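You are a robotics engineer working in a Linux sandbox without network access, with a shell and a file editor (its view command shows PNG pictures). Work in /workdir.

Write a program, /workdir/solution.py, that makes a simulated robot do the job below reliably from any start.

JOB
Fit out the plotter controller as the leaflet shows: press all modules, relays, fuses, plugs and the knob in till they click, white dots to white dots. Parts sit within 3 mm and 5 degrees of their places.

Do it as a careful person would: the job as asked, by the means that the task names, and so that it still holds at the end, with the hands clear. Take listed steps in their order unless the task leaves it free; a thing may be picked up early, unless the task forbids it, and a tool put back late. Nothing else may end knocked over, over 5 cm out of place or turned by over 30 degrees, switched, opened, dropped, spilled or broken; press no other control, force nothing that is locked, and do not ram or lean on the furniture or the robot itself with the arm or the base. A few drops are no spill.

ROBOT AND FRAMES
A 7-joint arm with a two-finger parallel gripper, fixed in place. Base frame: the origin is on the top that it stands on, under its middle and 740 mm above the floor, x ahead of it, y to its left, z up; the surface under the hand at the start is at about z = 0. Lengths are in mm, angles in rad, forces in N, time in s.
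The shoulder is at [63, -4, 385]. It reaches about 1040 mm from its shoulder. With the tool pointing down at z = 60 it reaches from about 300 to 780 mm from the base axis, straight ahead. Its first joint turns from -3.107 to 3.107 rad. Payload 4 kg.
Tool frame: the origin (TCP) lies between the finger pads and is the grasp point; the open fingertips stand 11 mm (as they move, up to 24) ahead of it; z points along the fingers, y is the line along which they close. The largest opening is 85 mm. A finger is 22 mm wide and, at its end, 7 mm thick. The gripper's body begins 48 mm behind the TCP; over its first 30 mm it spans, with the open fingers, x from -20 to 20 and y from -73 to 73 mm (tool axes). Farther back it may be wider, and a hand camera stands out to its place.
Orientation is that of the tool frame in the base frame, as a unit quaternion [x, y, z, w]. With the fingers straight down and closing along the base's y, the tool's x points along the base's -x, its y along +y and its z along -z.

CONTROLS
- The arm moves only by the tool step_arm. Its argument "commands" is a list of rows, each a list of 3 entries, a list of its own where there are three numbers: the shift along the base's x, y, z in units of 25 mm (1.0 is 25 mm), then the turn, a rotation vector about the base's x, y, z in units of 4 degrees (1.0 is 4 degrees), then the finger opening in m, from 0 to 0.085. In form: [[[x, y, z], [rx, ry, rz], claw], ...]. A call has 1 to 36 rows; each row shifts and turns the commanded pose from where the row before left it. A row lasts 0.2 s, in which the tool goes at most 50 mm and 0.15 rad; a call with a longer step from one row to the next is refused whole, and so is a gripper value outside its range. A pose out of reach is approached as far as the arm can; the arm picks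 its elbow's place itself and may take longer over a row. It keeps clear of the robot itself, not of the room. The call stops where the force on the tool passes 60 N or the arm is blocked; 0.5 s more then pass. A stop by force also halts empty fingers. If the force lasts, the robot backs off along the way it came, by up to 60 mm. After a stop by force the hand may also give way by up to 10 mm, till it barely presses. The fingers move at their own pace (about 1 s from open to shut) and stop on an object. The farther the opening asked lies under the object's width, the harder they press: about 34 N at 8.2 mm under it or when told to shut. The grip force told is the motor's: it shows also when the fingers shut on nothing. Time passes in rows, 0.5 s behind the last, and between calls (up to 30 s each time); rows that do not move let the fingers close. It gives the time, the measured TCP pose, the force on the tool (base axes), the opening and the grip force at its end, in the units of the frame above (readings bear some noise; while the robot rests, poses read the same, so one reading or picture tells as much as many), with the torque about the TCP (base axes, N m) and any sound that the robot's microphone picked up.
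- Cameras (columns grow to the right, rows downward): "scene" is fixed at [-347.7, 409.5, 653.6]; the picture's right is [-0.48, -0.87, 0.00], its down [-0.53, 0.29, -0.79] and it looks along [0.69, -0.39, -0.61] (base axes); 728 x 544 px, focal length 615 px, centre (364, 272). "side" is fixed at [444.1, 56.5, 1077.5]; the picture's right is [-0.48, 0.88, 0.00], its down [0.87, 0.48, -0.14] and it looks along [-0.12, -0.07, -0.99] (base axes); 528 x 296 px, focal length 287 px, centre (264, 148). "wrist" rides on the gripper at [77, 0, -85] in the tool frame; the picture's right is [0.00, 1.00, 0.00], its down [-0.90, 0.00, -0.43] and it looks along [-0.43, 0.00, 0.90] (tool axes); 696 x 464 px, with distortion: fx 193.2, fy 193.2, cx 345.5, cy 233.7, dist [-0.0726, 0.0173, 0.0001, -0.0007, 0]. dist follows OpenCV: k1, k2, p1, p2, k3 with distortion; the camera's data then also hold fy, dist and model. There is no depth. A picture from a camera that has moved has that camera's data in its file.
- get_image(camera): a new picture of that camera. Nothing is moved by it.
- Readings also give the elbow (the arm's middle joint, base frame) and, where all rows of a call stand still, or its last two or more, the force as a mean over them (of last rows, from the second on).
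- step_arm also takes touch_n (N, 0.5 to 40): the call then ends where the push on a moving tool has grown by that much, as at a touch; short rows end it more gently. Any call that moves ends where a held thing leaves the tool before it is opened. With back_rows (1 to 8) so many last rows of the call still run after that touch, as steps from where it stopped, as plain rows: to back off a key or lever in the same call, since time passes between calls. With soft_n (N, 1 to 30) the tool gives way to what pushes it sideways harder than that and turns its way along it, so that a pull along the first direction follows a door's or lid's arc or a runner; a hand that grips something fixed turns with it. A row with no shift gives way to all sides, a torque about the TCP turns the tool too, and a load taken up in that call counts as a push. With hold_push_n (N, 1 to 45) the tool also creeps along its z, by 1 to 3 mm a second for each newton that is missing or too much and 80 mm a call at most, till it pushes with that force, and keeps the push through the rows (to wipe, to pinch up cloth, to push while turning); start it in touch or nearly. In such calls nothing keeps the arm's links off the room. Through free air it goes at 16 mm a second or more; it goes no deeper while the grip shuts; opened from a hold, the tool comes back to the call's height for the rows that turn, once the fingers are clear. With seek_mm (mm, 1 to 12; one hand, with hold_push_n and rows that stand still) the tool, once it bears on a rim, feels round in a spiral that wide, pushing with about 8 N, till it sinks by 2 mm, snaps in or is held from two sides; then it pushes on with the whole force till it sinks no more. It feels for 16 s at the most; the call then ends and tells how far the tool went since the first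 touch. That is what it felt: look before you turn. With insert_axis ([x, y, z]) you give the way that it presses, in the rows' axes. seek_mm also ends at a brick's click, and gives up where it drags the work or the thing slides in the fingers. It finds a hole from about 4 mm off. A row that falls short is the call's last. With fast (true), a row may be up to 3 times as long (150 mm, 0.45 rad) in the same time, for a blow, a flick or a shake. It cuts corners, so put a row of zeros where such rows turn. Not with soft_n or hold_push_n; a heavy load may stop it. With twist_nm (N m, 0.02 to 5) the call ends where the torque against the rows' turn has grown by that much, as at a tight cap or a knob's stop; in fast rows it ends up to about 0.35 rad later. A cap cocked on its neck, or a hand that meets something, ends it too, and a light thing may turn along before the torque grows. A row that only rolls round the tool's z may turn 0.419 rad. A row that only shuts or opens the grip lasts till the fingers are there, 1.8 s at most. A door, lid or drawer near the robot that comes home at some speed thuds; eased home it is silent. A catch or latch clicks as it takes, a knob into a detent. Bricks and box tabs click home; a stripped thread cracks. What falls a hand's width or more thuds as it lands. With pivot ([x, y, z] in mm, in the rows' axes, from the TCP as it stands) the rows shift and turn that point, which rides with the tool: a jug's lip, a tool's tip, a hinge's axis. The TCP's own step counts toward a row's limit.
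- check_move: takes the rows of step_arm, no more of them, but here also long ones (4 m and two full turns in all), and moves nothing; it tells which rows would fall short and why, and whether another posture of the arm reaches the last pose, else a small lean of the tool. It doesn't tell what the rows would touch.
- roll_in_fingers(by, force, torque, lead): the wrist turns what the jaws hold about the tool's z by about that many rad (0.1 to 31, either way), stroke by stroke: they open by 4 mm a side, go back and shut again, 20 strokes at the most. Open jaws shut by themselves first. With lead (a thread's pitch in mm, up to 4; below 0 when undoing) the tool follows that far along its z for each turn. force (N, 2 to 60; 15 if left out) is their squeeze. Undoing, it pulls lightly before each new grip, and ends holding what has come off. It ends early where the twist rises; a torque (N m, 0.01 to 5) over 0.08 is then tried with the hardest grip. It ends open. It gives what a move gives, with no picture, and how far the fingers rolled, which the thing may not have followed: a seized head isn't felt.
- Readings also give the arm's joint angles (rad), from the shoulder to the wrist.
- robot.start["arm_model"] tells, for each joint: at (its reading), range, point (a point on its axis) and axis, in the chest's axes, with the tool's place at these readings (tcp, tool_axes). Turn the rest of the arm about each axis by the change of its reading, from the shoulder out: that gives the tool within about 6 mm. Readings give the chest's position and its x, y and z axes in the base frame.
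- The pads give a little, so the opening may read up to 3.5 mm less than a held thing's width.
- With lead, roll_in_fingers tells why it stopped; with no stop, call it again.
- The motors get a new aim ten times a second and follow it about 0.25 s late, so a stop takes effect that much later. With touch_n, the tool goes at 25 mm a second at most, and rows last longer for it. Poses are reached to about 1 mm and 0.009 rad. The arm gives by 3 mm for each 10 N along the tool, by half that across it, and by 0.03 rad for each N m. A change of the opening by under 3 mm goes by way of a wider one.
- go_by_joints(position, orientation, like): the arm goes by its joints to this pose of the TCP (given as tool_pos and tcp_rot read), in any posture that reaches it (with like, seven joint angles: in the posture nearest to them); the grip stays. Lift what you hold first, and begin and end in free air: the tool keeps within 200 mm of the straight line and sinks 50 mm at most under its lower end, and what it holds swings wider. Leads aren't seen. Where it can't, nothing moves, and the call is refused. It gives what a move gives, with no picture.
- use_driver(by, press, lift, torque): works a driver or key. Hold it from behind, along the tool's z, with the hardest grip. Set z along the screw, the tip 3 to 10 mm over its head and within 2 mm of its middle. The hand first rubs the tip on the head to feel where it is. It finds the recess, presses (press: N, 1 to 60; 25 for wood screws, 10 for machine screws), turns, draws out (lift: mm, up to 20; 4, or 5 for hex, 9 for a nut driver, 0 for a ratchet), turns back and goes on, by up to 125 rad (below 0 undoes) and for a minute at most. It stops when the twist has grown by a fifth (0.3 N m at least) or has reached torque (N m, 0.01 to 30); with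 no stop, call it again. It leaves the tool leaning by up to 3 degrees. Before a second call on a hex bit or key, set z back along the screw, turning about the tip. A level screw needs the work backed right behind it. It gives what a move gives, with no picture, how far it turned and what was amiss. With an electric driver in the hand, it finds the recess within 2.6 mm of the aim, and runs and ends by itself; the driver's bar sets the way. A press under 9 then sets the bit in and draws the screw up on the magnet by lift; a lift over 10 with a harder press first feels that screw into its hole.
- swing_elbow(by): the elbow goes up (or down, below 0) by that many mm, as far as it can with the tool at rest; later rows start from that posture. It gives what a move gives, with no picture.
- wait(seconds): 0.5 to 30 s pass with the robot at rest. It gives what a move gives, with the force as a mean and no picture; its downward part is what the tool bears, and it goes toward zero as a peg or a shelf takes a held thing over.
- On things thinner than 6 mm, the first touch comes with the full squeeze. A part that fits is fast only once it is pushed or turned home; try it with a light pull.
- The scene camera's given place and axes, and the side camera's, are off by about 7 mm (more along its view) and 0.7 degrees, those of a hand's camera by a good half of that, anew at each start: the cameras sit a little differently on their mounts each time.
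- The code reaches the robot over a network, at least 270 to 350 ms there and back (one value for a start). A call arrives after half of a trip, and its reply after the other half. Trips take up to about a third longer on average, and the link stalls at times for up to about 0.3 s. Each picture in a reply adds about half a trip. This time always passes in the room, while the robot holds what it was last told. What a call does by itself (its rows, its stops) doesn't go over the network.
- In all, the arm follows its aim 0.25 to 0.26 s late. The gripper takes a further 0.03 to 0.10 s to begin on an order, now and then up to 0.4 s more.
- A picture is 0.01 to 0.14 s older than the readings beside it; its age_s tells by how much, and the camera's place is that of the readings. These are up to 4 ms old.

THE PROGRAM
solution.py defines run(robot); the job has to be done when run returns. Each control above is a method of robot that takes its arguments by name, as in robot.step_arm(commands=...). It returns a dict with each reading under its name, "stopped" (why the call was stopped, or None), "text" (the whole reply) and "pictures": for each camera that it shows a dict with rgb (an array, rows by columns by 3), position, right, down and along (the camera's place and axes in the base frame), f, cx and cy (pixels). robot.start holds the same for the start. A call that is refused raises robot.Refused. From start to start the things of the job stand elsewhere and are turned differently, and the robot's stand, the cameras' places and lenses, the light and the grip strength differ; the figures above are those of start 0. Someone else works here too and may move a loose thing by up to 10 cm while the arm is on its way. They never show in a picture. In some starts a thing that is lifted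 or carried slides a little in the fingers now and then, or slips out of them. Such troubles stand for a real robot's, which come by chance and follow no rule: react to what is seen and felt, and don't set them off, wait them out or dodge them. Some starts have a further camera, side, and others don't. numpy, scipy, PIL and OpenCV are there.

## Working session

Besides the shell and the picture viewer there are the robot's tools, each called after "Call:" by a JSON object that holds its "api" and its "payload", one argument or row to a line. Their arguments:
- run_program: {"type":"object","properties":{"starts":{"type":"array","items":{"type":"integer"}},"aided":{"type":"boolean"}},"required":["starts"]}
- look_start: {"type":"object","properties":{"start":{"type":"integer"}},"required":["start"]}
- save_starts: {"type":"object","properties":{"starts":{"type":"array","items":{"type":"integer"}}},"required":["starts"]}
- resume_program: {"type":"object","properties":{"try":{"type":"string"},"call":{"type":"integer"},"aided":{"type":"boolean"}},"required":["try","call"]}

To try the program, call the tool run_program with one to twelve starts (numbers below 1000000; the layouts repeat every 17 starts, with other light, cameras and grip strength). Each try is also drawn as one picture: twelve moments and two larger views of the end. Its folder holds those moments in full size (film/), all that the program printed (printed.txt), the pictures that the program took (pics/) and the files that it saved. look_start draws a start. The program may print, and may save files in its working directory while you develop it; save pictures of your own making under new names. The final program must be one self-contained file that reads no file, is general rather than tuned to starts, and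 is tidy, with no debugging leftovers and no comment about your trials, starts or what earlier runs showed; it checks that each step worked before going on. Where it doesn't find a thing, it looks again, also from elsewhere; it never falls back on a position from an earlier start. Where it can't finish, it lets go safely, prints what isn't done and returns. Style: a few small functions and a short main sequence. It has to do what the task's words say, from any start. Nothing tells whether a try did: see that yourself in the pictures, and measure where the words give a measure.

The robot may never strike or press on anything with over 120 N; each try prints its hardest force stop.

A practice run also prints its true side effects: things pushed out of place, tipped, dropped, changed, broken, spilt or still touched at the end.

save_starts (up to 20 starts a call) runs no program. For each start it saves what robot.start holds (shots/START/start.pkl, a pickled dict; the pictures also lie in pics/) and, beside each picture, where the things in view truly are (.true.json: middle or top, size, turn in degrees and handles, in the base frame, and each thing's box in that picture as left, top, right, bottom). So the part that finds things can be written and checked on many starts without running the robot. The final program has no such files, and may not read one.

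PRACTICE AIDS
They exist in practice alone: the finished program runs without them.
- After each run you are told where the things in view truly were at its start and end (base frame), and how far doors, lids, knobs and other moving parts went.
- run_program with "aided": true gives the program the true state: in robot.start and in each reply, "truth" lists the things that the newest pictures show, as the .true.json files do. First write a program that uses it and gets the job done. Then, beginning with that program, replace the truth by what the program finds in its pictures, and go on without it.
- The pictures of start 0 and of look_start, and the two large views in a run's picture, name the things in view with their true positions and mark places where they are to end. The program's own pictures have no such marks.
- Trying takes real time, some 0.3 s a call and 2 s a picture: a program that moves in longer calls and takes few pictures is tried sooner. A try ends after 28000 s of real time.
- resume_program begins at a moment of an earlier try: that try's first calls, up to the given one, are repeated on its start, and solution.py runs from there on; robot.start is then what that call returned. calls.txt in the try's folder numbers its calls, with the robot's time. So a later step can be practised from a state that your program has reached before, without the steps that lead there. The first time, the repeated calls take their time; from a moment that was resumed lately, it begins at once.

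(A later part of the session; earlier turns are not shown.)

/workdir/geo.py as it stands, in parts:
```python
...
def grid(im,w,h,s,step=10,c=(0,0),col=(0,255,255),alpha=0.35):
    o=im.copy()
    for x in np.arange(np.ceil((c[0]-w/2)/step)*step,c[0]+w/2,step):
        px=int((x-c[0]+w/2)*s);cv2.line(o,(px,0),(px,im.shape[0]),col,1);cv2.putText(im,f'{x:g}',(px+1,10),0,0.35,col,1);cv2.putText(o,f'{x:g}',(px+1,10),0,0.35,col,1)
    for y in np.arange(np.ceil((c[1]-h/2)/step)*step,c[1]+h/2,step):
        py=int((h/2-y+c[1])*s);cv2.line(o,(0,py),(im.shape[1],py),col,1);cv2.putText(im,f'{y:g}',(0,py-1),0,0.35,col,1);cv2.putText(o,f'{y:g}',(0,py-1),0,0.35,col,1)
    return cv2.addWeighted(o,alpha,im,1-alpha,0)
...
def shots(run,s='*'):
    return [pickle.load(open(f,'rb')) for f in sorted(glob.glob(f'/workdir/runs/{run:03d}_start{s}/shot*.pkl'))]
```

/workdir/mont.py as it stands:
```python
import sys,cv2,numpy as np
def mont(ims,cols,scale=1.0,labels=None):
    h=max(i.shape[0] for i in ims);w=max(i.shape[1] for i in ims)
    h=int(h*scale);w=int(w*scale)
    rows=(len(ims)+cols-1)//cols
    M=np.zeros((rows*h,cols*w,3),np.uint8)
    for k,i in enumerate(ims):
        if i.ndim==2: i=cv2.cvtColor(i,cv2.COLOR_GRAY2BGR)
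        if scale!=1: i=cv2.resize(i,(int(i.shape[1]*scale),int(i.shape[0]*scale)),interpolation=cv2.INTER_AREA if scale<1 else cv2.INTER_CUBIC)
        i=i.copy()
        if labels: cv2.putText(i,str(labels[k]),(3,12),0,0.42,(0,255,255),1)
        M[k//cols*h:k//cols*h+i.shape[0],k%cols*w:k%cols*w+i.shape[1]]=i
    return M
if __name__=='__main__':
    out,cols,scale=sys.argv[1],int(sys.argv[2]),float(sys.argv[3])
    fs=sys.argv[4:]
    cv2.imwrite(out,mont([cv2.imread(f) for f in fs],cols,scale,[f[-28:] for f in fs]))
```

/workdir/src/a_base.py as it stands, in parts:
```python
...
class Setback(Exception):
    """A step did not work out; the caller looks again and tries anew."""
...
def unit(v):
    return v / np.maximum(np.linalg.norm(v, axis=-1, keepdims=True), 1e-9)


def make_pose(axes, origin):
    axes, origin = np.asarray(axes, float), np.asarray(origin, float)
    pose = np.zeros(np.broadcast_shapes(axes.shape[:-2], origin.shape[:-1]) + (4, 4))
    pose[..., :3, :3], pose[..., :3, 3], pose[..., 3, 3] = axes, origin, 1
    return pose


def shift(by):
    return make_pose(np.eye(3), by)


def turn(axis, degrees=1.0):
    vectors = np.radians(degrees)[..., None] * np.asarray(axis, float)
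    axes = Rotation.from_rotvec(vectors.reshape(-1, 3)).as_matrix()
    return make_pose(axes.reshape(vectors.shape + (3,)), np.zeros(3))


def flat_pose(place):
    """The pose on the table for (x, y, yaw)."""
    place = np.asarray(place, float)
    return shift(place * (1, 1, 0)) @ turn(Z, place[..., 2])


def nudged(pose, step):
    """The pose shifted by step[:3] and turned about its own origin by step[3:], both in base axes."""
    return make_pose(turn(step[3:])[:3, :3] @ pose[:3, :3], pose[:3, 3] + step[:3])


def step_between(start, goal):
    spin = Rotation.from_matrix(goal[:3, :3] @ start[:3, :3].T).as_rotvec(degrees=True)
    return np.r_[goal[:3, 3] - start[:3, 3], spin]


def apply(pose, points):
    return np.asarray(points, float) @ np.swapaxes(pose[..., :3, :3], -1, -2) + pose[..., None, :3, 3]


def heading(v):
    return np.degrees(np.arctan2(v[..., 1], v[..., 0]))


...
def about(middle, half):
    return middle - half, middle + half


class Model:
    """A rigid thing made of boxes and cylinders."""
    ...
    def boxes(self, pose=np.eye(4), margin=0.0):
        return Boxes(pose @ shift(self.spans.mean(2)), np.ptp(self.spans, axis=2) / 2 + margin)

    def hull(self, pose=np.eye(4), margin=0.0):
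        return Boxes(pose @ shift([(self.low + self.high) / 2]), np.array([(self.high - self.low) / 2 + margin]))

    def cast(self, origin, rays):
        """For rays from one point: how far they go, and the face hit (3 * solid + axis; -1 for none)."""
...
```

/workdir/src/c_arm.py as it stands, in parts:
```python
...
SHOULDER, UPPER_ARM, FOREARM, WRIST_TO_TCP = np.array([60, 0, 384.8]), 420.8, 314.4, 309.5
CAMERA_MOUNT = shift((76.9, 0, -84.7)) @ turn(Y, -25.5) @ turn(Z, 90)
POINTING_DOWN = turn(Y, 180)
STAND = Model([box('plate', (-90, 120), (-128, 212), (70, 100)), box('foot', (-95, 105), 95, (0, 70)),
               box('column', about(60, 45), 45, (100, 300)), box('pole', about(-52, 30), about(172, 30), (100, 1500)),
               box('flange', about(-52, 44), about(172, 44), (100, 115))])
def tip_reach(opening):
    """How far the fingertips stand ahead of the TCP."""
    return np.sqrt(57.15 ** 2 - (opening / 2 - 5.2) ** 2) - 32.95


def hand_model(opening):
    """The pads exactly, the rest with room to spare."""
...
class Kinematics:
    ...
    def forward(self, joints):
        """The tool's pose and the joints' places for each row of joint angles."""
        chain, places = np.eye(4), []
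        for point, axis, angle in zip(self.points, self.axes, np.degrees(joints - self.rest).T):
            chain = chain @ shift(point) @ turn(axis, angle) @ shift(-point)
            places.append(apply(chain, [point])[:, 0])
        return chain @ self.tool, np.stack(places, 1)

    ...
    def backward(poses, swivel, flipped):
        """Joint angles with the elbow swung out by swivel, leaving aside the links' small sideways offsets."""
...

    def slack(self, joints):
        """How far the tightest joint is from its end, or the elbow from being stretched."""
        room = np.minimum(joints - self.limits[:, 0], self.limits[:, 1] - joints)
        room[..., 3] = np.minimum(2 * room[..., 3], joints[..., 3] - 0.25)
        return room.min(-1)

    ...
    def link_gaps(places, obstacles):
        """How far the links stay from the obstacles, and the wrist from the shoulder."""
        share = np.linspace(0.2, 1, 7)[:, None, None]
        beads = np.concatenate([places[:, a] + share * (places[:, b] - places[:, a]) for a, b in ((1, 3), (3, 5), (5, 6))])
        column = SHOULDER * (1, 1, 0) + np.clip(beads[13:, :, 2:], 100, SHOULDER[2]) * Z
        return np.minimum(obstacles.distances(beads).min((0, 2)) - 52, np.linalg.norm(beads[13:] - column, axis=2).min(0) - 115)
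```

```bash
cd /workdir; cat > src/b_things.py <<'E'

# ---------------------------------------------------------------- what the things look like

COLOURS = dict(table=(135, 155, 167), wood=(200, 180, 146), grey=(95, 97, 105), white=(215, 215, 215),
               black=(25, 25, 27), pcb=(38, 98, 62), print=(100, 130, 108), ink=(35, 60, 45), green=(55, 150, 80),
               orange=(205, 110, 50), red=(175, 55, 55), yellow=(210, 175, 55), blue=(45, 90, 175),
               purple=(90, 50, 125), metal=(150, 148, 148), gold=(150, 125, 75))

LEAFLET_LEAN = turn(X, 60)
LEAFLET = Model([box('white', 210, (0, 300), (-2, 0))]
                + [box(name, x, y, (0, 0.1)) for name, x, y in (
                    ('ink', (-190, -115), (198, 238)), ('ink', (-78, 26), (22, 77)), ('ink', (77, 176), (12, 79)),
                    ('print', (-86, -14), (195, 232)), ('print', (2, 66), (184, 216)), ('print', (114, 190), (195, 235)),
                    ('print', (-200, -132), (99, 150)), ('print', (-65, 182), (99, 161)), ('print', (-200, -101), (10, 75)))])
LEAFLET_STAND = Model([box('white', 210, (3, 155), (0, 3))])
BIN = Model([box('white', (-340, 0), (0, 462), (0, 78))])
BIN_SIGHT = Model([box('white', (-6, 0), (0, 462), (0, 75)), box('white', (-150, 0), (0, 6), (0, 75)),
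                   box('table', (-5, 22), (-40, 440), (-1, 0)), box('table', (-100, 22), (-40, 5), (-1, 0))])
WALLS = Model([box('wall', (-900, 900), (185, 300), (0, 1500)), box('wall', (630, 900), (-900, 300), (0, 1500))])
TABLE = Model([box('table', 2000, 2000, (-50, 0))])
TRAY_TOP = 9.0
TRAY = Model([box('wood', 115, 120, (0, TRAY_TOP))])
TRAY_SIGHT = Model([box('wood', 115, 120, (0, TRAY_TOP)), box('table', 135, 140, (-1, 0))])
PCB = 15.0
BOARD = Model([box('grey', 115, 80, (0, 10)), box('pcb', 110, 75, (13.4, PCB))]
              + [box('green', about(x, 12), about(57, 5), (PCB, PCB + 10)) for x in (-84, -39, 5, 49)]
              + [box('black', about(x + d, 2), about(11, 11), (PCB, PCB + 8)) for x in (-84, -39, 5, 49) for d in (-6.35, 6.35)]
              + [box('black', about(-79, 20), about(y, 2), (PCB, PCB + 8)) for y in (-36, -51)]
              + [box('orange', about(90, 9), about(57, 5), (PCB, PCB + 10)), box('red', about(90, 14), about(23, 6.5), (PCB, PCB + .1)),
                 box('yellow', about(90, 14), about(-10, 6.5), (PCB, PCB + .1)), box('metal', about(28, 3), about(-46, 3), (PCB, 42))])

E
cat > src/d_see.py <<'E'

# ---------------------------------------------------------------- pictures

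def tones(rgb):
    """Log brightness, red against green, and yellow against blue."""
    return np.log(np.float32(rgb) + 12) @ np.float32([[1 / 3, 1, 0.5], [1 / 3, -1, 0.5], [1 / 3, 0, -1]])


def sample(image, pixels):
    """The image's values at (..., 2) pixels; zero outside of it."""
    flat = pixels.reshape(-1, 2).astype(np.float32)
    rows = np.resize(flat, (len(flat) // 1024 + 1, 1024, 2))
    values = cv2.remap(image, rows, None, cv2.INTER_LINEAR)
    return values.reshape((-1,) + image.shape[2:])[:len(flat)].reshape(pixels.shape[:-1] + image.shape[2:])


class View:
    """A picture from the hand's camera."""

    def __init__(self, picture, opening, mount):
        axes = np.transpose([picture['right'], picture['down'], picture['along']])
        self.tool = make_pose(Rotation.from_matrix(axes).as_matrix(), picture['position']) @ inverse(CAMERA_MOUNT)
        self.camera, self.opening = self.tool @ mount, opening
        self.rgb = np.float32(picture['rgb'])
        self.focal = np.array([picture['f'], picture.get('fy', picture['f'])])
        self.centre, self.lens = np.array([picture['cx'], picture['cy']]), np.array(picture.get('dist', np.zeros(5)), float)
        height, width = self.rgb.shape[:2]
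        columns, rows = np.arange(1.5, width, 4), np.arange(1.5, height, 4)
        _, face = hand_model(opening).cast(mount[:3, 3], self.rays(grid(columns, rows)) @ self.tool[:3, :3])
        free = cv2.resize(np.uint8(face < 0).reshape(len(columns), -1).T, (width, height))
        self.free = cv2.erode(free, np.ones((5, 5), np.uint8), borderValue=0)

    def rays(self, pixels):
        bent = (np.asarray(pixels, float) - self.centre) / self.focal
        flat = cv2.undistortPointsIter(bent[:, None], np.eye(3), self.lens, None, None, (cv2.TERM_CRITERIA_COUNT, 15, 0))
        return unit(np.c_[flat[:, 0], np.ones(len(flat))]) @ self.camera[:3, :3].T

    def project(self, points):
        local = (points - self.camera[:3, 3]) @ self.camera[:3, :3]
        x, y = (np.clip(local[..., i] / np.maximum(local[..., 2], 1e-3), -4, 4) for i in (0, 1))
        k1, k2, p1, p2, k3 = self.lens
        square = x * x + y * y
        scale = 1 + square * (k1 + square * (k2 + square * k3)) + 2 * (p1 * y + p2 * x)
        return np.stack([x * scale + p2 * square, y * scale + p1 * square], -1) * self.focal + self.centre

    def shows(self, points):
        return sample(self.free, self.project(points)) > 0


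# ---------------------------------------------------------------- finding the large things

def surface(model, spacing, facing=Z):
    """Points on the model as seen from afar, with their tones."""
    middle, radius = (model.low + model.high) / 2, np.linalg.norm(model.high - model.low) / 2
    across = np.arange(-radius, radius, spacing)
    slanted = turn(facing, 17)[:3, :3] @ np.c_[np.cross(Y, facing), Y]
    eye = middle + 3000 * facing
    rays = unit(middle + grid(across, across) @ slanted.T - eye)
    depth, face = model.cast(eye, rays)
    hit = face >= 0
    return eye + depth[hit, None] * rays[hit], tones([COLOURS[model.materials[f // 3]] for f in face[hit]])


def likeness(points, expected, places, views, step):
    """For each (x, y, yaw), how well the pictures' tones at the points correlate with the expected ones."""
    weights, total, count = np.float32((0.4, 1, 1)), 0, 0
    world = np.float32(apply(flat_pose(places), points))
    for view in views:
        pixels = view.project(world)
        seen = np.float32(sample(view.free, pixels))[..., None]
        blur = max(0.6, 0.3 * step * view.focal[0] / view.camera[2, 3])
        found = sample(cv2.GaussianBlur(tones(view.rgb), (0, 0), blur), pixels)
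        number = seen.sum(1, keepdims=True) + 1e-3
        a, b = ((v - (v * seen).sum(1, keepdims=True) / number) * seen * weights for v in (found, expected))
        total, count = total + 2 * (a * b).sum((1, 2)), count + (a * a + b * b).sum((1, 2))
    return total / (count + 0.3 * len(points) * np.var(expected * weights, 0).sum())


def locate(points, expected, places, views, step):
    """The best of the places, refined on ever finer grids, with its likeness."""
    around = grid((-1, 0, 1), (-1, 0, 1), (-0.5, 0, 0.5))
    for keep in (12, 6, 3, 1, 1, 1, 1, 1):
        scores = np.concatenate([likeness(points, expected, some, views, step)
                                 for some in np.array_split(places, len(places) * len(points) // 500000 + 1)])
        best, step = places[np.argsort(-scores)[:keep]], step * 0.62
        places = (best[:, None] + step * around).reshape(-1, 3)
    return flat_pose(best[0]), scores.max()


def places_in(frame, xs, ys, yaws):
    places = grid(xs, ys, yaws)
    return np.c_[apply(frame, places)[:, :2], places[:, 2] + heading(frame[:3, 0])]


def find_board(views):
    spots = grid(np.arange(-300, 900, 20), np.arange(-800, 800, 20), [PCB])
    nearby = spots[:, None] + grid((-40, 0, 40), (-40, 0, 40), [0])
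    green = np.max([(sample(tones(view.rgb), view.project(nearby))[..., 1] < -0.3).mean(1) for view in views], 0)
    places = ((spots[green > 0.5] * (1, 1, 0))[:, None] + grid([0], [0], np.arange(0, 360, 12))).reshape(-1, 3)
    if not len(places):
        return None, 0.0
    rim = grid(np.arange(-135, 136, 10), np.arange(-100, 101, 10), [0])
    rim = rim[(np.abs(rim) > BOARD.high + 4).any(1)]
    points, expected = surface(BOARD, 8)
    return locate(np.r_[points, rim], np.r_[expected, tones([COLOURS['table']] * len(rim))], places, views, 20)


def find_leaflet(views, board):
    points, expected = surface(LEAFLET, 16)
    places = np.concatenate([places_in(board @ turn(Z, yaw), np.arange(-150, 151, 25), np.arange(90, 400, 25), [0])
                             for yaw in range(0, 360, 10)])
    return locate(apply(LEAFLET_LEAN, points), expected, places, views, 25)


def find_tray(views, leaflet, side):
    places = places_in(leaflet, side * np.arange(160, 400, 20), np.arange(-300, -80, 20), np.arange(-30, 31, 10))
    return locate(*surface(TRAY_SIGHT, 7), places, views, 20)


def find_bin(views, leaflet):
    places = places_in(leaflet, np.arange(-530, -330, 12), np.arange(-400, -200, 16), (-4, 0, 4))
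    return locate(*surface(BIN_SIGHT, 7, unit(X + Z)), places, views, 12)

E
cat > build.py <<'E'
import glob,sys
def source(extra=()):
    return ''.join(open(f).read() for f in sorted(glob.glob('/workdir/src/*.py'))+list(extra))
if __name__=='__main__':
    open('/workdir/lib.py','w').write(source())
    open('/workdir/solution.py','w').write(source(sys.argv[1:]).rstrip()+'\n')
E
cat > viz.py <<'E'
from lib import *
import geo,pickle,glob,time,sys
from mont import mont
np.set_printoptions(precision=2,suppress=True,linewidth=170)
def bgr(v): return np.ascontiguousarray(np.clip(v.rgb if hasattr(v,'rgb') else v,0,255).astype(np.uint8)[...,::-1])
def wire(im,project,boxes,col=(0,0,255),scale=1):
    C=grid((-1,1),(-1,1),(-1,1))
    for P,h in zip(boxes.poses,boxes.halves):
        c=apply(P,C*h)
        for i in range(8):
            for b in (1,2,4):
                if not i&b:
                    px=project(c[i]+np.linspace(0,1,12)[:,None]*(c[i|b]-c[i]))
                    cv2.polylines(im,[np.int32(np.clip((px+.5)*scale-.5,-5000,5000)*16)],False,col,1,cv2.LINE_AA,4)
    return im
def xyy(P): return np.r_[P[:2,3],heading(P[:3,0])]
E
python3 build.py; cat > t1.py <<'E'
from viz import *
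ims=[]
for s in range(9):
    t=time.time()
    V=[View(r['pictures']['wrist'],85,CAMERA_MOUNT) for r in geo.shots(7,s) if 'wrist' in r['pictures']]
    B,sb=find_board(V);L,sl=find_leaflet(V,B);T=[find_tray(V,L,d) for d in(-1,1)];N,sn=find_bin(V,L);I=inverse(L)
    print(s,xyy(B).round(),xyy(L).round(),*[xyy(I@t[0]).round() for t in T],xyy(I@N).round(),np.array([sb,sl,T[0][1],T[1][1],sn]),round(time.time()-t))
    if s in(0,4,8):
      for v in V:
        ims.append(wire(bgr(v),v.project,BOARD.hull(B)+LEAFLET.hull(L@LEAFLET_LEAN)+TRAY.hull(T[0][0])+TRAY.hull(T[1][0])+BIN.hull(N)+STAND.boxes()));ims[-1][v.free==0,0]=150
cv2.imwrite('tmp/a.png',mont(ims,3,.85))
E
python3 t1.py
```

```text
0 [376.  96. -46.] [484. 199. -45.] [-260. -181.    1.] [ 258. -177.    0.] [-411. -337.    2.] [0.56 0.63 0.69 0.72 0.56] 8
1 [ 355. -331.  179.] [ 352. -479. -180.] [-263. -153.   -5.] [ 272. -196.   -7.] [-417. -302.    4.] [0.64 0.64 0.6  0.74 0.6 ] 6
2 [342. 403. -91.] [482. 412. -86.] [-259. -159.   -3.] [ 266. -189.   -5.] [-416. -274.    0.] [0.53 0.58 0.58 0.64 0.61] 7
3 [ 460. -287.  179.] [ 453. -438.  179.] [-275. -181.    3.] [ 261. -176.    1.] [-442. -326.   -1.] [0.61 0.61 0.68 0.67 0.54] 7
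4 [ 440. -119.   98.] [ 564. -425.  178.] [-138. -170.    1.] [ 383. -160.    0.] [-319. -304.   -4.] [0.48 0.58 0.61 0.75 0.53] 6
5 [ 396.  -92. -137.] [ 449. -234. -136.] [-310. -176.    0.] [ 212. -173.   -0.] [-468. -308.    2.] [0.59 0.65 0.76 0.7  0.6 ] 6
6 [ 353. -333.  179.] [ 377. -454. -180.] [-236. -144.    4.] [ 284. -151.    0.] [-388. -277.    1.] [0.62 0.62 0.67 0.75 0.6 ] 6
7 [366. 201. -95.] [484. 186. -90.] [-275. -183.    2.] [ 245. -183.   -1.] [-423. -306.    4.] [0.58 0.64 0.69 0.66 0.56] 6
8 [295. 334.  -1.] [301. 485.   1.] [-262. -174.   -1.] [ 263. -192.    4.] [-421. -318.   -0.] [0.67 0.64 0.69 0.67 0.58] 6
```

View /workdir/tmp/a.png

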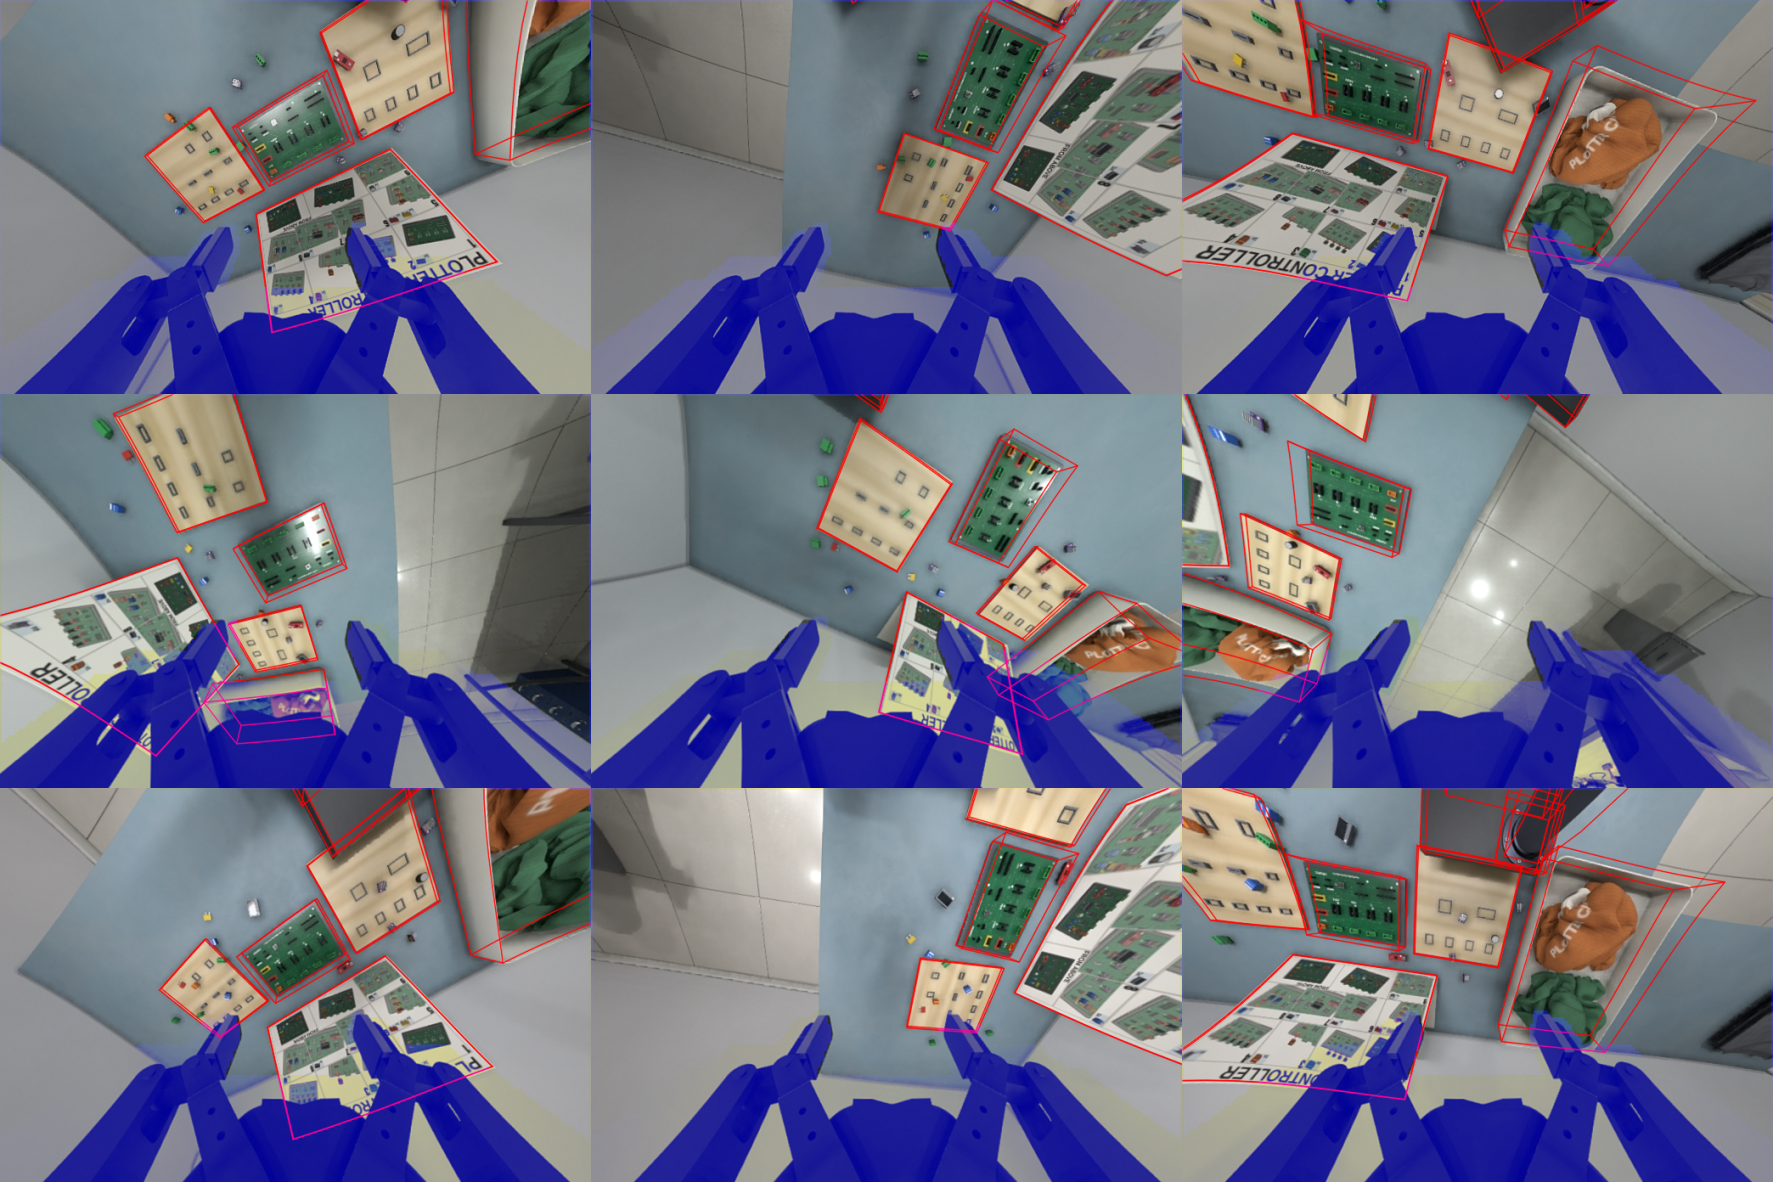

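```bash
cd /workdir; mkdir -p dev; python3 - <<'E'
s=open('src/c_arm.py').read()
s=s.replace('''    def slack(self, joints):''','''    def pulled(self, joints, pose):
        """The posture near these joint angles that comes closest to the pose."""
        for _ in range(12):
            here, *moved = self.forward(joints + np.r_[np.zeros((1, 7)), 1e-3 * np.eye(7)])[0]
            weights = np.repeat((1, 5), 3)
            slopes = np.transpose([step_between(here, there) * weights for there in moved]) * 1e3
            step = slopes.T @ np.linalg.solve(slopes @ slopes.T + 400 * np.eye(6), step_between(here, pose) * weights)
            joints = np.clip(joints + step / max(1, 4 * np.abs(step).max()), *(self.limits + (0.06, -0.06)).T)
            joints[3] = max(joints[3], 0.3)
        return joints

    def slack(self, joints):''')
s+='''    def postures(self, paths, obstacles, current):
        """For each path of poses, the cost of the best posture along it (inf for none) and its first joint angles."""
        costs, chosen = np.full(len(paths), np.inf), np.zeros((len(paths), 7))
        for swivel, flipped in itertools.product((0, 12, -12, 25, -25, 40, -40, 55, -55, 70, -70), (0, 1)):
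            joints = self.backward(paths.reshape(-1, 4, 4), swivel, flipped).reshape(len(paths), -1, 7)
            slack = self.slack(joints).min(1)
            nimble = np.hypot(np.sin(joints[..., 5]), 0.5 * np.cos(joints[..., 4])).min(1)
            cost = (abs(swivel) / 40 + 0.05 * np.abs(joints[:, 0] - current).max(1)
                    + 5 * np.maximum(0.3 - slack, 0) + 5 * np.maximum(0.35 - nimble, 0))
            smooth = np.abs(np.diff(joints, axis=1)).max((1, 2), initial=0) < 0.7
            rows = np.flatnonzero((slack > 0.08) & smooth & (cost < costs))
            if len(rows):
                gaps = self.link_gaps(self.forward(joints[rows].reshape(-1, 7))[1], obstacles)
                rows = rows[gaps.reshape(len(rows), -1).min(1) > 15]
                costs[rows], chosen[rows] = cost[rows], joints[rows, 0]
        return costs, chosen

    def route(self, start, goal, hand, obstacles):
        """Postures from start to goal such that turning the joints evenly between them touches nothing."""
        def gaps(joints):
            poses, places = self.forward(joints)
            return np.minimum(obstacles.gaps(hand, poses, 18), self.link_gaps(places, obstacles) + 8)

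        nodes = [start, goal]
        for joints, pose in zip((start, goal), self.forward(np.array(nodes))[0]):
            outward = unit((pose[:3, 3] - SHOULDER) * (1, 1, 0))
            for by in (40 * Z, 110 * Z, 260 * Z, -90 * pose[:3, 2], 120 * (outward + Z), 120 * (Z - outward)):
                nodes.append(self.pulled(joints, shift(by) @ pose))
            nodes += [np.r_[np.radians(heading(outward)), 0.1, 0, 1.5, other[4:]] for other in (start, goal)]
        nodes += [np.r_[0.7 * joints[0], joints[1:]] for joints in nodes]
        nodes = np.array(nodes)
        lengths = np.abs(nodes[:, None] - nodes).max(2) + 0.3 * np.abs(nodes[:, None] - nodes).sum(2) + 0.5
        needed = np.full(len(nodes), 17.0)
        needed[:2] = gaps(nodes[:2]) - 2
        reached, queue = {}, [(0.0, [0])]
        while queue and 1 not in reached:
            queue.sort(key=lambda entry: -entry[0] - (entry[1][-1] != 1) * lengths[entry[1][-1], 1])
            length, path = queue.pop()
            a, b = ([0] + path)[-2:]
            if b in reached:
                continue
            share = np.linspace(0, 1, int(12 * lengths[a, b]))
            if (gaps(nodes[a] + share[:, None] * (nodes[b] - nodes[a])) >= min(needed[a], needed[b])).all():
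                reached[b] = path
                queue += [(length + lengths[b, c], path + [c]) for c in range(len(nodes)) if c not in reached]
        if 1 not in reached:
            raise Setback('no free way for the arm')
        return [joints for a, b in itertools.pairwise(nodes[reached[1]]) for joints in self.legs(a, b)]

    def legs(self, start, goal):
        """Splits a joint move until the tool neither strays far from the straight line nor sinks."""
        way = self.forward(np.linspace(start, goal, 15))[0][:, :3, 3]
        if np.abs(way - np.linspace(way[0], way[-1], 15)).max() < 110 and way[:, 2].min() > way[[0, -1], 2].min() - 30:
            return [goal]
        return self.legs(start, (start + goal) / 2) + self.legs((start + goal) / 2, goal)


class Arm:
    """Moves the robot and keeps its newest readings."""

    def __init__(self, robot):
        self.robot, self.kinematics, self.mount = robot, Kinematics(robot.start), CAMERA_MOUNT
        self.read(robot.start)
        self.aim, self.asked = self.pose, min(self.opening, 85.0)

    def read(self, reply):
        self.pose = make_pose(Rotation.from_quat(reply['tcp_rot']).as_matrix(), reply['tool_pos'])
        self.joints, self.opening = np.array(reply['joint angles']), reply['grip_width']
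        self.force = np.array(reply.get('mean force', reply['ft_force']))
        self.stopped, self.text = reply['stopped'], reply['text']
        if self.stopped:
            self.aim = self.pose

    def send(self, steps, **options):
        rows = [[(step[:3] / 25).tolist(), (step[3:] / 4).tolist(), float(self.asked) / 1000] for step in steps]
        self.read(self.robot.step_arm(commands=rows, **options))

    def glide(self, goal, pace=12.0, rest=1, **options):
        """Goes straight to the goal, by pace mm a row."""
        step = step_between(self.aim, goal)
        count = int(min(max(np.linalg.norm(step[:3]) / pace, np.linalg.norm(step[3:]) / 4), 34 - rest)) + 1
        self.aim = goal
        self.send([step / count] * count + [np.zeros(6)] * rest, **options)

    def set_fingers(self, opening):
        self.asked = np.clip(opening, 0, 85)
        self.send([np.zeros(6)] * 3)

    def travel(self, pose, joints, obstacles, load=None):
        hand = hand_model(self.opening).boxes()
        goal = self.kinematics.pulled(joints, pose)
        for joints in self.kinematics.route(self.joints, goal, hand + load if load else hand, obstacles):
            aim = self.kinematics.forward(joints[None])[0][0]
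            try:
                reply = self.robot.go_by_joints(position=aim[:3, 3].tolist(), like=joints.tolist(),
                                                orientation=Rotation.from_matrix(aim[:3, :3]).as_quat().tolist())
            except self.robot.Refused as refusal:
                raise Setback(str(refusal))
            self.aim = aim
            self.read(reply)
            if self.stopped:
                raise Setback(self.stopped)

    def look(self):
        return View(self.robot.get_image(camera='wrist')['pictures']['wrist'], self.opening, self.mount)

'''
open('src/c_arm.py','w').write(s)
s=open('src/b_things.py').read()
s=s.replace("(-340, 0), (0, 462)","(-305, 0), (0, 462)").replace("box('wall', (-900, 900), (185, 300), (0, 1500)), box('wall', (630, 900), (-900, 300), (0, 1500))","box('wall', (-500, 1300), (480, 700), (0, 1500)), box('wall', (1070, 1300), (-600, 700), (0, 1500))")
open('src/b_things.py','w').write(s)
s=open('src/d_see.py').read()
s=s.replace("side * np.arange(160, 400, 20), np.arange(-300, -80, 20)","side * np.arange(60, 480, 20), np.arange(-340, -60, 20)").replace("np.arange(-530, -330, 12), np.arange(-400, -200, 16)","np.arange(-620, -220, 12), np.arange(-420, -180, 16)")
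open('src/d_see.py','w').write(s)
E
cat > dev/hooks.py <<'E'

import pickle as _pk, time as _time, traceback as _tb
np.set_printoptions(precision=2, suppress=True, linewidth=200)
_T0=_time.time()
def log(*a):
    with open('log.txt','a') as f: print(*a,file=f)
class Spy:
    """wraps the robot: logs calls, saves pictures"""
    def __init__(s,robot):
        s.r=robot;s.start=robot.start;s.Refused=robot.Refused;s.n=0;s.k=0;s.last=robot.start;s.tag='';s.truth=robot.start.get('truth',[])
        globals()['SPY']=s
    def __getattr__(s,name):
        def call(**kw):
            s.k+=1
            try: r=getattr(s.r,name)(**kw)
            except s.Refused as e:
                log(f'    #{s.k}',name,'REFUSED',e,{k:np.round(v,2) for k,v in kw.items() if k!='commands'});raise
            s.truth=r.get('truth',s.truth)
            if name=='get_image':
                d=dict(r);d['state']={k:v for k,v in s.last.items() if k not in('pictures','truth','arm_model')};d['tag']=s.tag;d['call']=s.k
                d['pictures']={c:{k:v for k,v in p.items() if k!='rgb'} for c,p in r['pictures'].items()}
                _pk.dump(d,open(f'shot{s.n:03d}.pkl','wb'));log(f'    #{s.k} shot {s.n}',s.tag);s.n+=1
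            elif 'tool_pos' in r:
                s.last=r
                extra=[l for l in r['text'].split('\n') if l.split(':')[0] not in('time','tool_pos','tcp_rot','ft_force','mean force','torque','grip_width','finger_force','joint angles','elbow','chest position','chest axes',"joints allow a turn about the tool's z of")]
                o={k:v for k,v in kw.items() if k not in('commands','position','orientation','like')}
                dq=f"dq {np.abs(np.array(r['joint angles'])-kw['like']).max():.2f} q {np.array(r['joint angles'])}" if 'like' in kw else f"d {np.sum([c[0] for c in kw['commands']],0)*25} g{kw['commands'][-1][2]*1000:.1f}" if 'commands' in kw else ''
                log(f'    #{s.k}',name[:4],f"t{r['time']:.0f}/{_time.time()-_T0:.0f}",dq,o or '','->',r['tool_pos'],'F',r.get('mean force',r['ft_force']),'w',r['grip_width'],r['finger_force'],*extra)
            return r
        return call
def xyy(P): return np.r_[P[:2,3],heading(P[:3,0])]
E
cat > dev/room.py <<'E'
def dev_room(arm,robot):
    b=[t for t in robot.start['truth'] if 'main board' in t['name']][0]['centre']
    arm.glide(shift((0,0,360-arm.pose[2,3]))@arm.pose,pace=30)
    obs=TABLE.boxes(shift(290*Z))
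    obs=STAND.boxes()
    az=heading(b-SHOULDER);V=[]
    for d in (0,-45,45):
        P=shift(SHOULDER*(1,1,0))@turn(Z,az+d)@shift((380,0,350))@turn(Z,-15*np.sign(arm.joints[6]))@POINTING_DOWN
        c,q=arm.kinematics.postures(P[None,None],obs,arm.joints);arm.travel(P,q[0],obs);V.append(arm.look())
    B,sb=find_board(V);L,sl=find_leaflet(V,B);T=[find_tray(V,L,d)[0] for d in(-1,1)];N,sn=find_bin(V,L)
    W=make_pose(L[:3,:3],N[:3,3])
    obs=STAND.boxes()+TABLE.boxes()+BOARD.hull(B)+LEAFLET.hull(L@LEAFLET_LEAN,8)+BIN.hull(N,5)+WALLS.boxes(W)
    return B,L,T,N,obs
def dev_visit(arm,P,obs,need=6):
    if obs.gaps(hand_model(arm.opening).boxes(),P[None],20)[0]<need: log('blocked');return False
    c,q=arm.kinematics.postures(P[None,None],obs,arm.joints)
    if not np.isfinite(c[0]): log('unreachable');return False
    try: arm.travel(P,q[0],obs)
    except Setback as e: log('setback',e);return False
    return True
E
cat > dev/e1.py <<'E'
def run(robot):
    robot=Spy(robot);arm=Arm(robot)
    B,L,T,N,obs=dev_room(arm,robot)
    low=obs+TABLE.boxes(shift(32*Z))
    robot.tag='board'
    for y in range(0,360,45):
        for t,h,back,side in ((15,190,10,0),(0,150,60,0),(-20,125,50,-45),(-20,125,50,45)):
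            R=(B@turn(Z,y)@turn(Y,t)@POINTING_DOWN)[:3,:3]
            cam=apply(B,[(side,0,h)])[0]-(B@turn(Z,y))[:3,0]*back
            if dev_visit(arm,make_pose(R,cam-R@CAMERA_MOUNT[:3,3]),low): arm.look()
    robot.tag='tray'
    for Tr in T:
      for y in range(0,360,90):
        for t,h,back,side in ((0,170,70,0),(-20,120,70,0)):
            R=(Tr@turn(Z,y)@turn(Y,t)@POINTING_DOWN)[:3,:3]
            cam=apply(Tr,[(side,0,h)])[0]-(Tr@turn(Z,y))[:3,0]*back
            if dev_visit(arm,make_pose(R,cam-R@CAMERA_MOUNT[:3,3]),low): arm.look()
    P=L@shift((-130,-480,70))@POINTING_DOWN
    if dev_visit(arm,P,low):
        for w in (85,50,30,20,10,0):
            arm.set_fingers(w);robot.tag=f'fingers{w}';arm.look()
            G=shift((0,0,tip_reach(w)+2-70))@P
            arm.glide(G);log('err',step_between(G,arm.pose))
            arm.glide(G);log('err',step_between(G,arm.pose))
            for i in range(2):
                arm.glide(nudged(arm.aim,step_between(arm.pose,G)));log('corr',step_between(G,arm.pose))
            for i in range(6):
                arm.glide(shift(-Z*.8)@arm.aim,rest=3);log('tip',w,round(arm.pose[2,3]-tip_reach(w),2),arm.force)
            arm.glide(P)
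E
python3 build.py dev/hooks.py dev/room.py dev/e1.py
```

```text
(no output)
```

Call:
{"api": "run_program", "payload": {
  "starts": [4,3],
  "aided": true
}}

```text
start 4: the program ran to its end; ended at 402 s after 200 calls; force stops 0; side effects: none; picture: runs/008_start4/film.png
truly, at the start (base frame, mm): controller main board middle [439.0, -115.0, 21.0], turned 99.0 degrees; purple driver module middle [829.0, -445.0, 11.0], turned -151.0 degrees; purple driver module middle [672.0, -96.0, 11.0], turned -126.0 degrees; purple driver module middle [381.0, -322.0, 11.0], turned -91.0 degrees; purple driver module middle [700.0, -204.0, 20.0], turned 97.0 degrees; green motor plug middle [246.0, -244.0, 20.0], turned 69.0 degrees; green motor plug middle [50.0, -272.0, 6.0], turned 118.0 degrees; green motor plug middle [81.0, -408.0, 6.0], turned 17.0 degrees; green motor plug middle [35.0, -207.0, 6.0], turned -93.0 degrees; orange power plug middle [581.0, -255.0, 11.0], turned 56.0 degrees; red blade fuse middle [129.0, -397.0, 3.0], turned 93.0 degrees; yellow blade fuse middle [345.0, -373.0, 3.0], turned 117.0 degrees; blue relay middle [440.0, -371.0, 11.0], turned 13.0 degrees; blue relay middle [207.0, -485.0, 11.0], turned 137.0 degrees; red processor module middle [649.0, -165.0, 18.0], turned 75.0 degrees; grey display module middle [795.0, -183.0, 17.0], turned 24.0 degrees
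truly, at the end (base frame, mm): controller main board middle [439.0, -115.0, 21.0], turned 99.0 degrees; purple driver module middle [829.0, -445.0, 11.0], turned -151.0 degrees; purple driver module middle [672.0, -96.0, 11.0], turned -126.0 degrees; purple driver module middle [381.0, -322.0, 11.0], turned -91.0 degrees; purple driver module middle [700.0, -204.0, 20.0], turned 97.0 degrees; green motor plug middle [246.0, -244.0, 20.0], turned 69.0 degrees; green motor plug middle [50.0, -272.0, 6.0], turned 118.0 degrees; green motor plug middle [81.0, -408.0, 6.0], turned 17.0 degrees; green motor plug middle [35.0, -207.0, 6.0], turned -93.0 degrees; orange power plug middle [581.0, -255.0, 11.0], turned 56.0 degrees; red blade fuse middle [129.0, -397.0, 3.0], turned 93.0 degrees; yellow blade fuse middle [345.0, -373.0, 3.0], turned 117.0 degrees; blue relay middle [526.0, -359.0, 8.0], turned -168.0 degrees; blue relay middle [207.0, -485.0, 11.0], turned 137.0 degrees; red processor module middle [649.0, -165.0, 18.0], turned 75.0 degrees; grey display module middle [795.0, -183.0, 17.0], turned 24.0 degrees

start 3: the program ran to its end; ended at 413 s after 204 calls; force stops 0; side effects: none; picture: runs/008_start3/film.png
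truly, at the start (base frame, mm): controller main board middle [450.0, -285.0, 21.0], turned 180.0 degrees; purple driver module middle [822.0, -287.0, 20.0], turned -94.0 degrees; purple driver module middle [703.0, -219.0, 20.0], turned 93.0 degrees; purple driver module middle [773.0, -159.0, 20.0], turned -33.0 degrees; purple driver module middle [327.0, -403.0, 11.0], turned -75.0 degrees; green motor plug middle [203.0, -145.0, 20.0], turned -156.0 degrees; green motor plug middle [93.0, -238.0, 20.0], turned 169.0 degrees; green motor plug middle [338.0, -132.0, 6.0], turned -118.0 degrees; green motor plug middle [222.0, -286.0, 20.0], turned 157.0 degrees; orange power plug middle [361.0, -90.0, 11.0], turned 28.0 degrees; red blade fuse middle [114.0, -170.0, 12.0], turned 163.0 degrees; yellow blade fuse middle [318.0, -27.0, 3.0], turned -155.0 degrees; blue relay middle [106.0, -360.0, 17.0], turned 90.0 degrees; blue relay middle [300.0, -204.0, 20.0], turned 28.0 degrees; red processor module middle [455.0, -165.0, 9.0], turned -28.0 degrees; grey display module middle [626.0, -205.0, 17.0], turned -123.0 degrees
truly, at the end (base frame, mm): controller main board middle [450.0, -285.0, 21.0], turned 180.0 degrees; purple driver module middle [822.0, -287.0, 20.0], turned -94.0 degrees; purple driver module middle [703.0, -219.0, 20.0], turned 93.0 degrees; purple driver module middle [773.0, -159.0, 20.0], turned -33.0 degrees; purple driver module middle [327.0, -403.0, 11.0], turned -75.0 degrees; green motor plug middle [203.0, -145.0, 20.0], turned -156.0 degrees; green motor plug middle [93.0, -238.0, 20.0], turned 169.0 degrees; green motor plug middle [338.0, -132.0, 6.0], turned -118.0 degrees; green motor plug middle [222.0, -286.0, 20.0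], turned 157.0 degrees; orange power plug middle [361.0, -90.0, 11.0], turned 28.0 degrees; red blade fuse middle [114.0, -170.0, 12.0], turned 163.0 degrees; yellow blade fuse middle [318.0, -27.0, 3.0], turned -155.0 degrees; blue relay middle [106.0, -360.0, 17.0], turned 90.0 degrees; blue relay middle [300.0, -204.0, 20.0], turned 28.0 degrees; red processor module middle [455.0, -165.0, 9.0], turned -28.0 degrees; grey display module middle [626.0, -205.0, 17.0], turned -123.0 degrees
```

```bash
cd /workdir; df -h . | tail -1; du -sh runs; f=$(ls -d runs/*start4 | tail -1)/log.txt; grep -c shot $f; grep -E "blocked|unreach|setback|REFUSED" $f | cut -c1-250| sort | uniq -c; grep go_b $f | awk '{print $5}' | sort -n | tail -3; grep -E "^(err|corr|tip)" $f | cut -c1-80; tail -1 $f
```

```text
/dev/vda        252G  1.7G   80G   3% /
277M	runs
54
      3 unreachable
0.16
0.19
0.19
err [-0.28  0.79  0.15  0.23  0.11  0.09]
err [-0.28  0.79  0.45  0.23  0.11  0.09]
corr [-0.08 -0.11 -0.45 -0.34  0.01  0.09]
corr [ 0.62 -0.41  0.25  0.23  0.11 -0.37]
tip 85 1.25 [ 0.14  0.11 -0.15]
tip 85 1.25 [-0.02 -0.1  -0.12]
tip 85 0.45 [-0.35  0.09  1.96]
tip 85 0.45 [-1.82  0.06  4.25]
tip 85 0.45 [-2.52 -0.04  5.86]
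tip 85 0.45 [-2.66  0.1   5.75]
err [-0.48 -0.41  1.14  0.11 -0.    0.09]
err [-0.28 -0.31  1.14  0.11 -0.    0.09]
corr [ 0.02 -0.21 -0.36  0.11 -0.    0.09]
corr [ 0.02  0.09  0.84 -0.23 -0.11 -0.37]
tip 50 1.84 [ 0.02  0.36 -0.1 ]
tip 50 0.54 [ 0.14 -0.02 -0.12]
tip 50 0.34 [ 0.01 -0.05  1.72]
tip 50 0.34 [-1.13 -0.38  4.36]
tip 50 0.24 [-2.19 -0.31  5.57]
tip 50 0.24 [-2.77 -0.17  7.52]
err [ 0.52 -0.31 -0.65  0.11 -0.    0.09]
err [ 0.52 -0.21 -0.25  0.11 -0.    0.09]
corr [ 0.02 -0.21  0.65  0.11 -0.    0.09]
corr [-0.38 -0.21 -0.95  0.11 -0.    0.09]
tip 30 0.45 [ 0.04 -0.32 -0.26]
tip 30 0.45 [ 0.01  0.09 -0.12]
tip 30 0.25 [0.63 0.08 1.41]
tip 30 0.25 [-0.62 -0.81  3.99]
tip 30 0.25 [-0.26 -0.79  4.35]
tip 30 0.25 [-1.36 -0.89  6.03]
err [-0.48  0.29 -0.3   0.11 -0.    0.09]
err [-0.48  0.29 -0.1   0.11 -0.    0.09]
corr [ 0.42  0.29 -0.1   0.11 -0.    0.09]
corr [-0.48 -0.81 -0.2   0.11 -0.    0.09]
tip 20 1.6 [ 0.04 -0.22 -0.01]
tip 20 0.8 [-0.06 -0.12  0.04]
tip 20 0.0 [0.06 0.09 0.39]
tip 20 0.0 [0.48 0.16 0.74]
tip 20 0.0 [-0.46  0.16  2.55]
tip 20 0.0 [-1.86  0.38  4.18]
err [-0.88 -0.81 -0.2   0.11 -0.    0.09]
err [-0.98 -0.81 -0.2   0.11 -0.    0.09]
corr [ 0.32  0.49  0.2   0.11 -0.    0.09]
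corr [ 0.42  0.49  0.3   0.11 -0.    0.09]
tip 10 1.1 [-0.25  0.02  0.03]
tip 10 0.4 [ 0.11 -0.02  0.31]
tip 10 0.4 [-0.15  0.25  0.43]
tip 10 0.3 [-0.25  0.27  1.95]
tip 10 0.3 [-0.95 -0.16  4.07]
tip 10 0.3 [-2.2  -0.32  5.93]
err [ 0.02  0.49  0.04  0.11 -0.    0.09]
err [ 0.02  0.49  0.24  0.11 -0.    0.09]
corr [-0.08 -0.71  0.24  0.11 -0.    0.09]
corr [-0.08  0.29  0.14  0.11 -0.    0.09]
tip 0 1.24 [-0.15  0.14 -0.01]
tip 0 1.24 [ 0.    0.08 -0.04]
tip 0 0.14 [-0.05 -0.33  0.15]
tip 0 0.24 [ 0.82 -0.29  1.77]
tip 0 0.24 [-0.4   0.03  4.5 ]
tip 0 0.24 [-1.09 -0.24  5.81]
    #200 step t401/228 d [-0.05 -0.23 49.31] g0.0  -> [711.5, 51.0, 71.0] F [0.1, -0.3, 0.6] w 0.1 28.2
```

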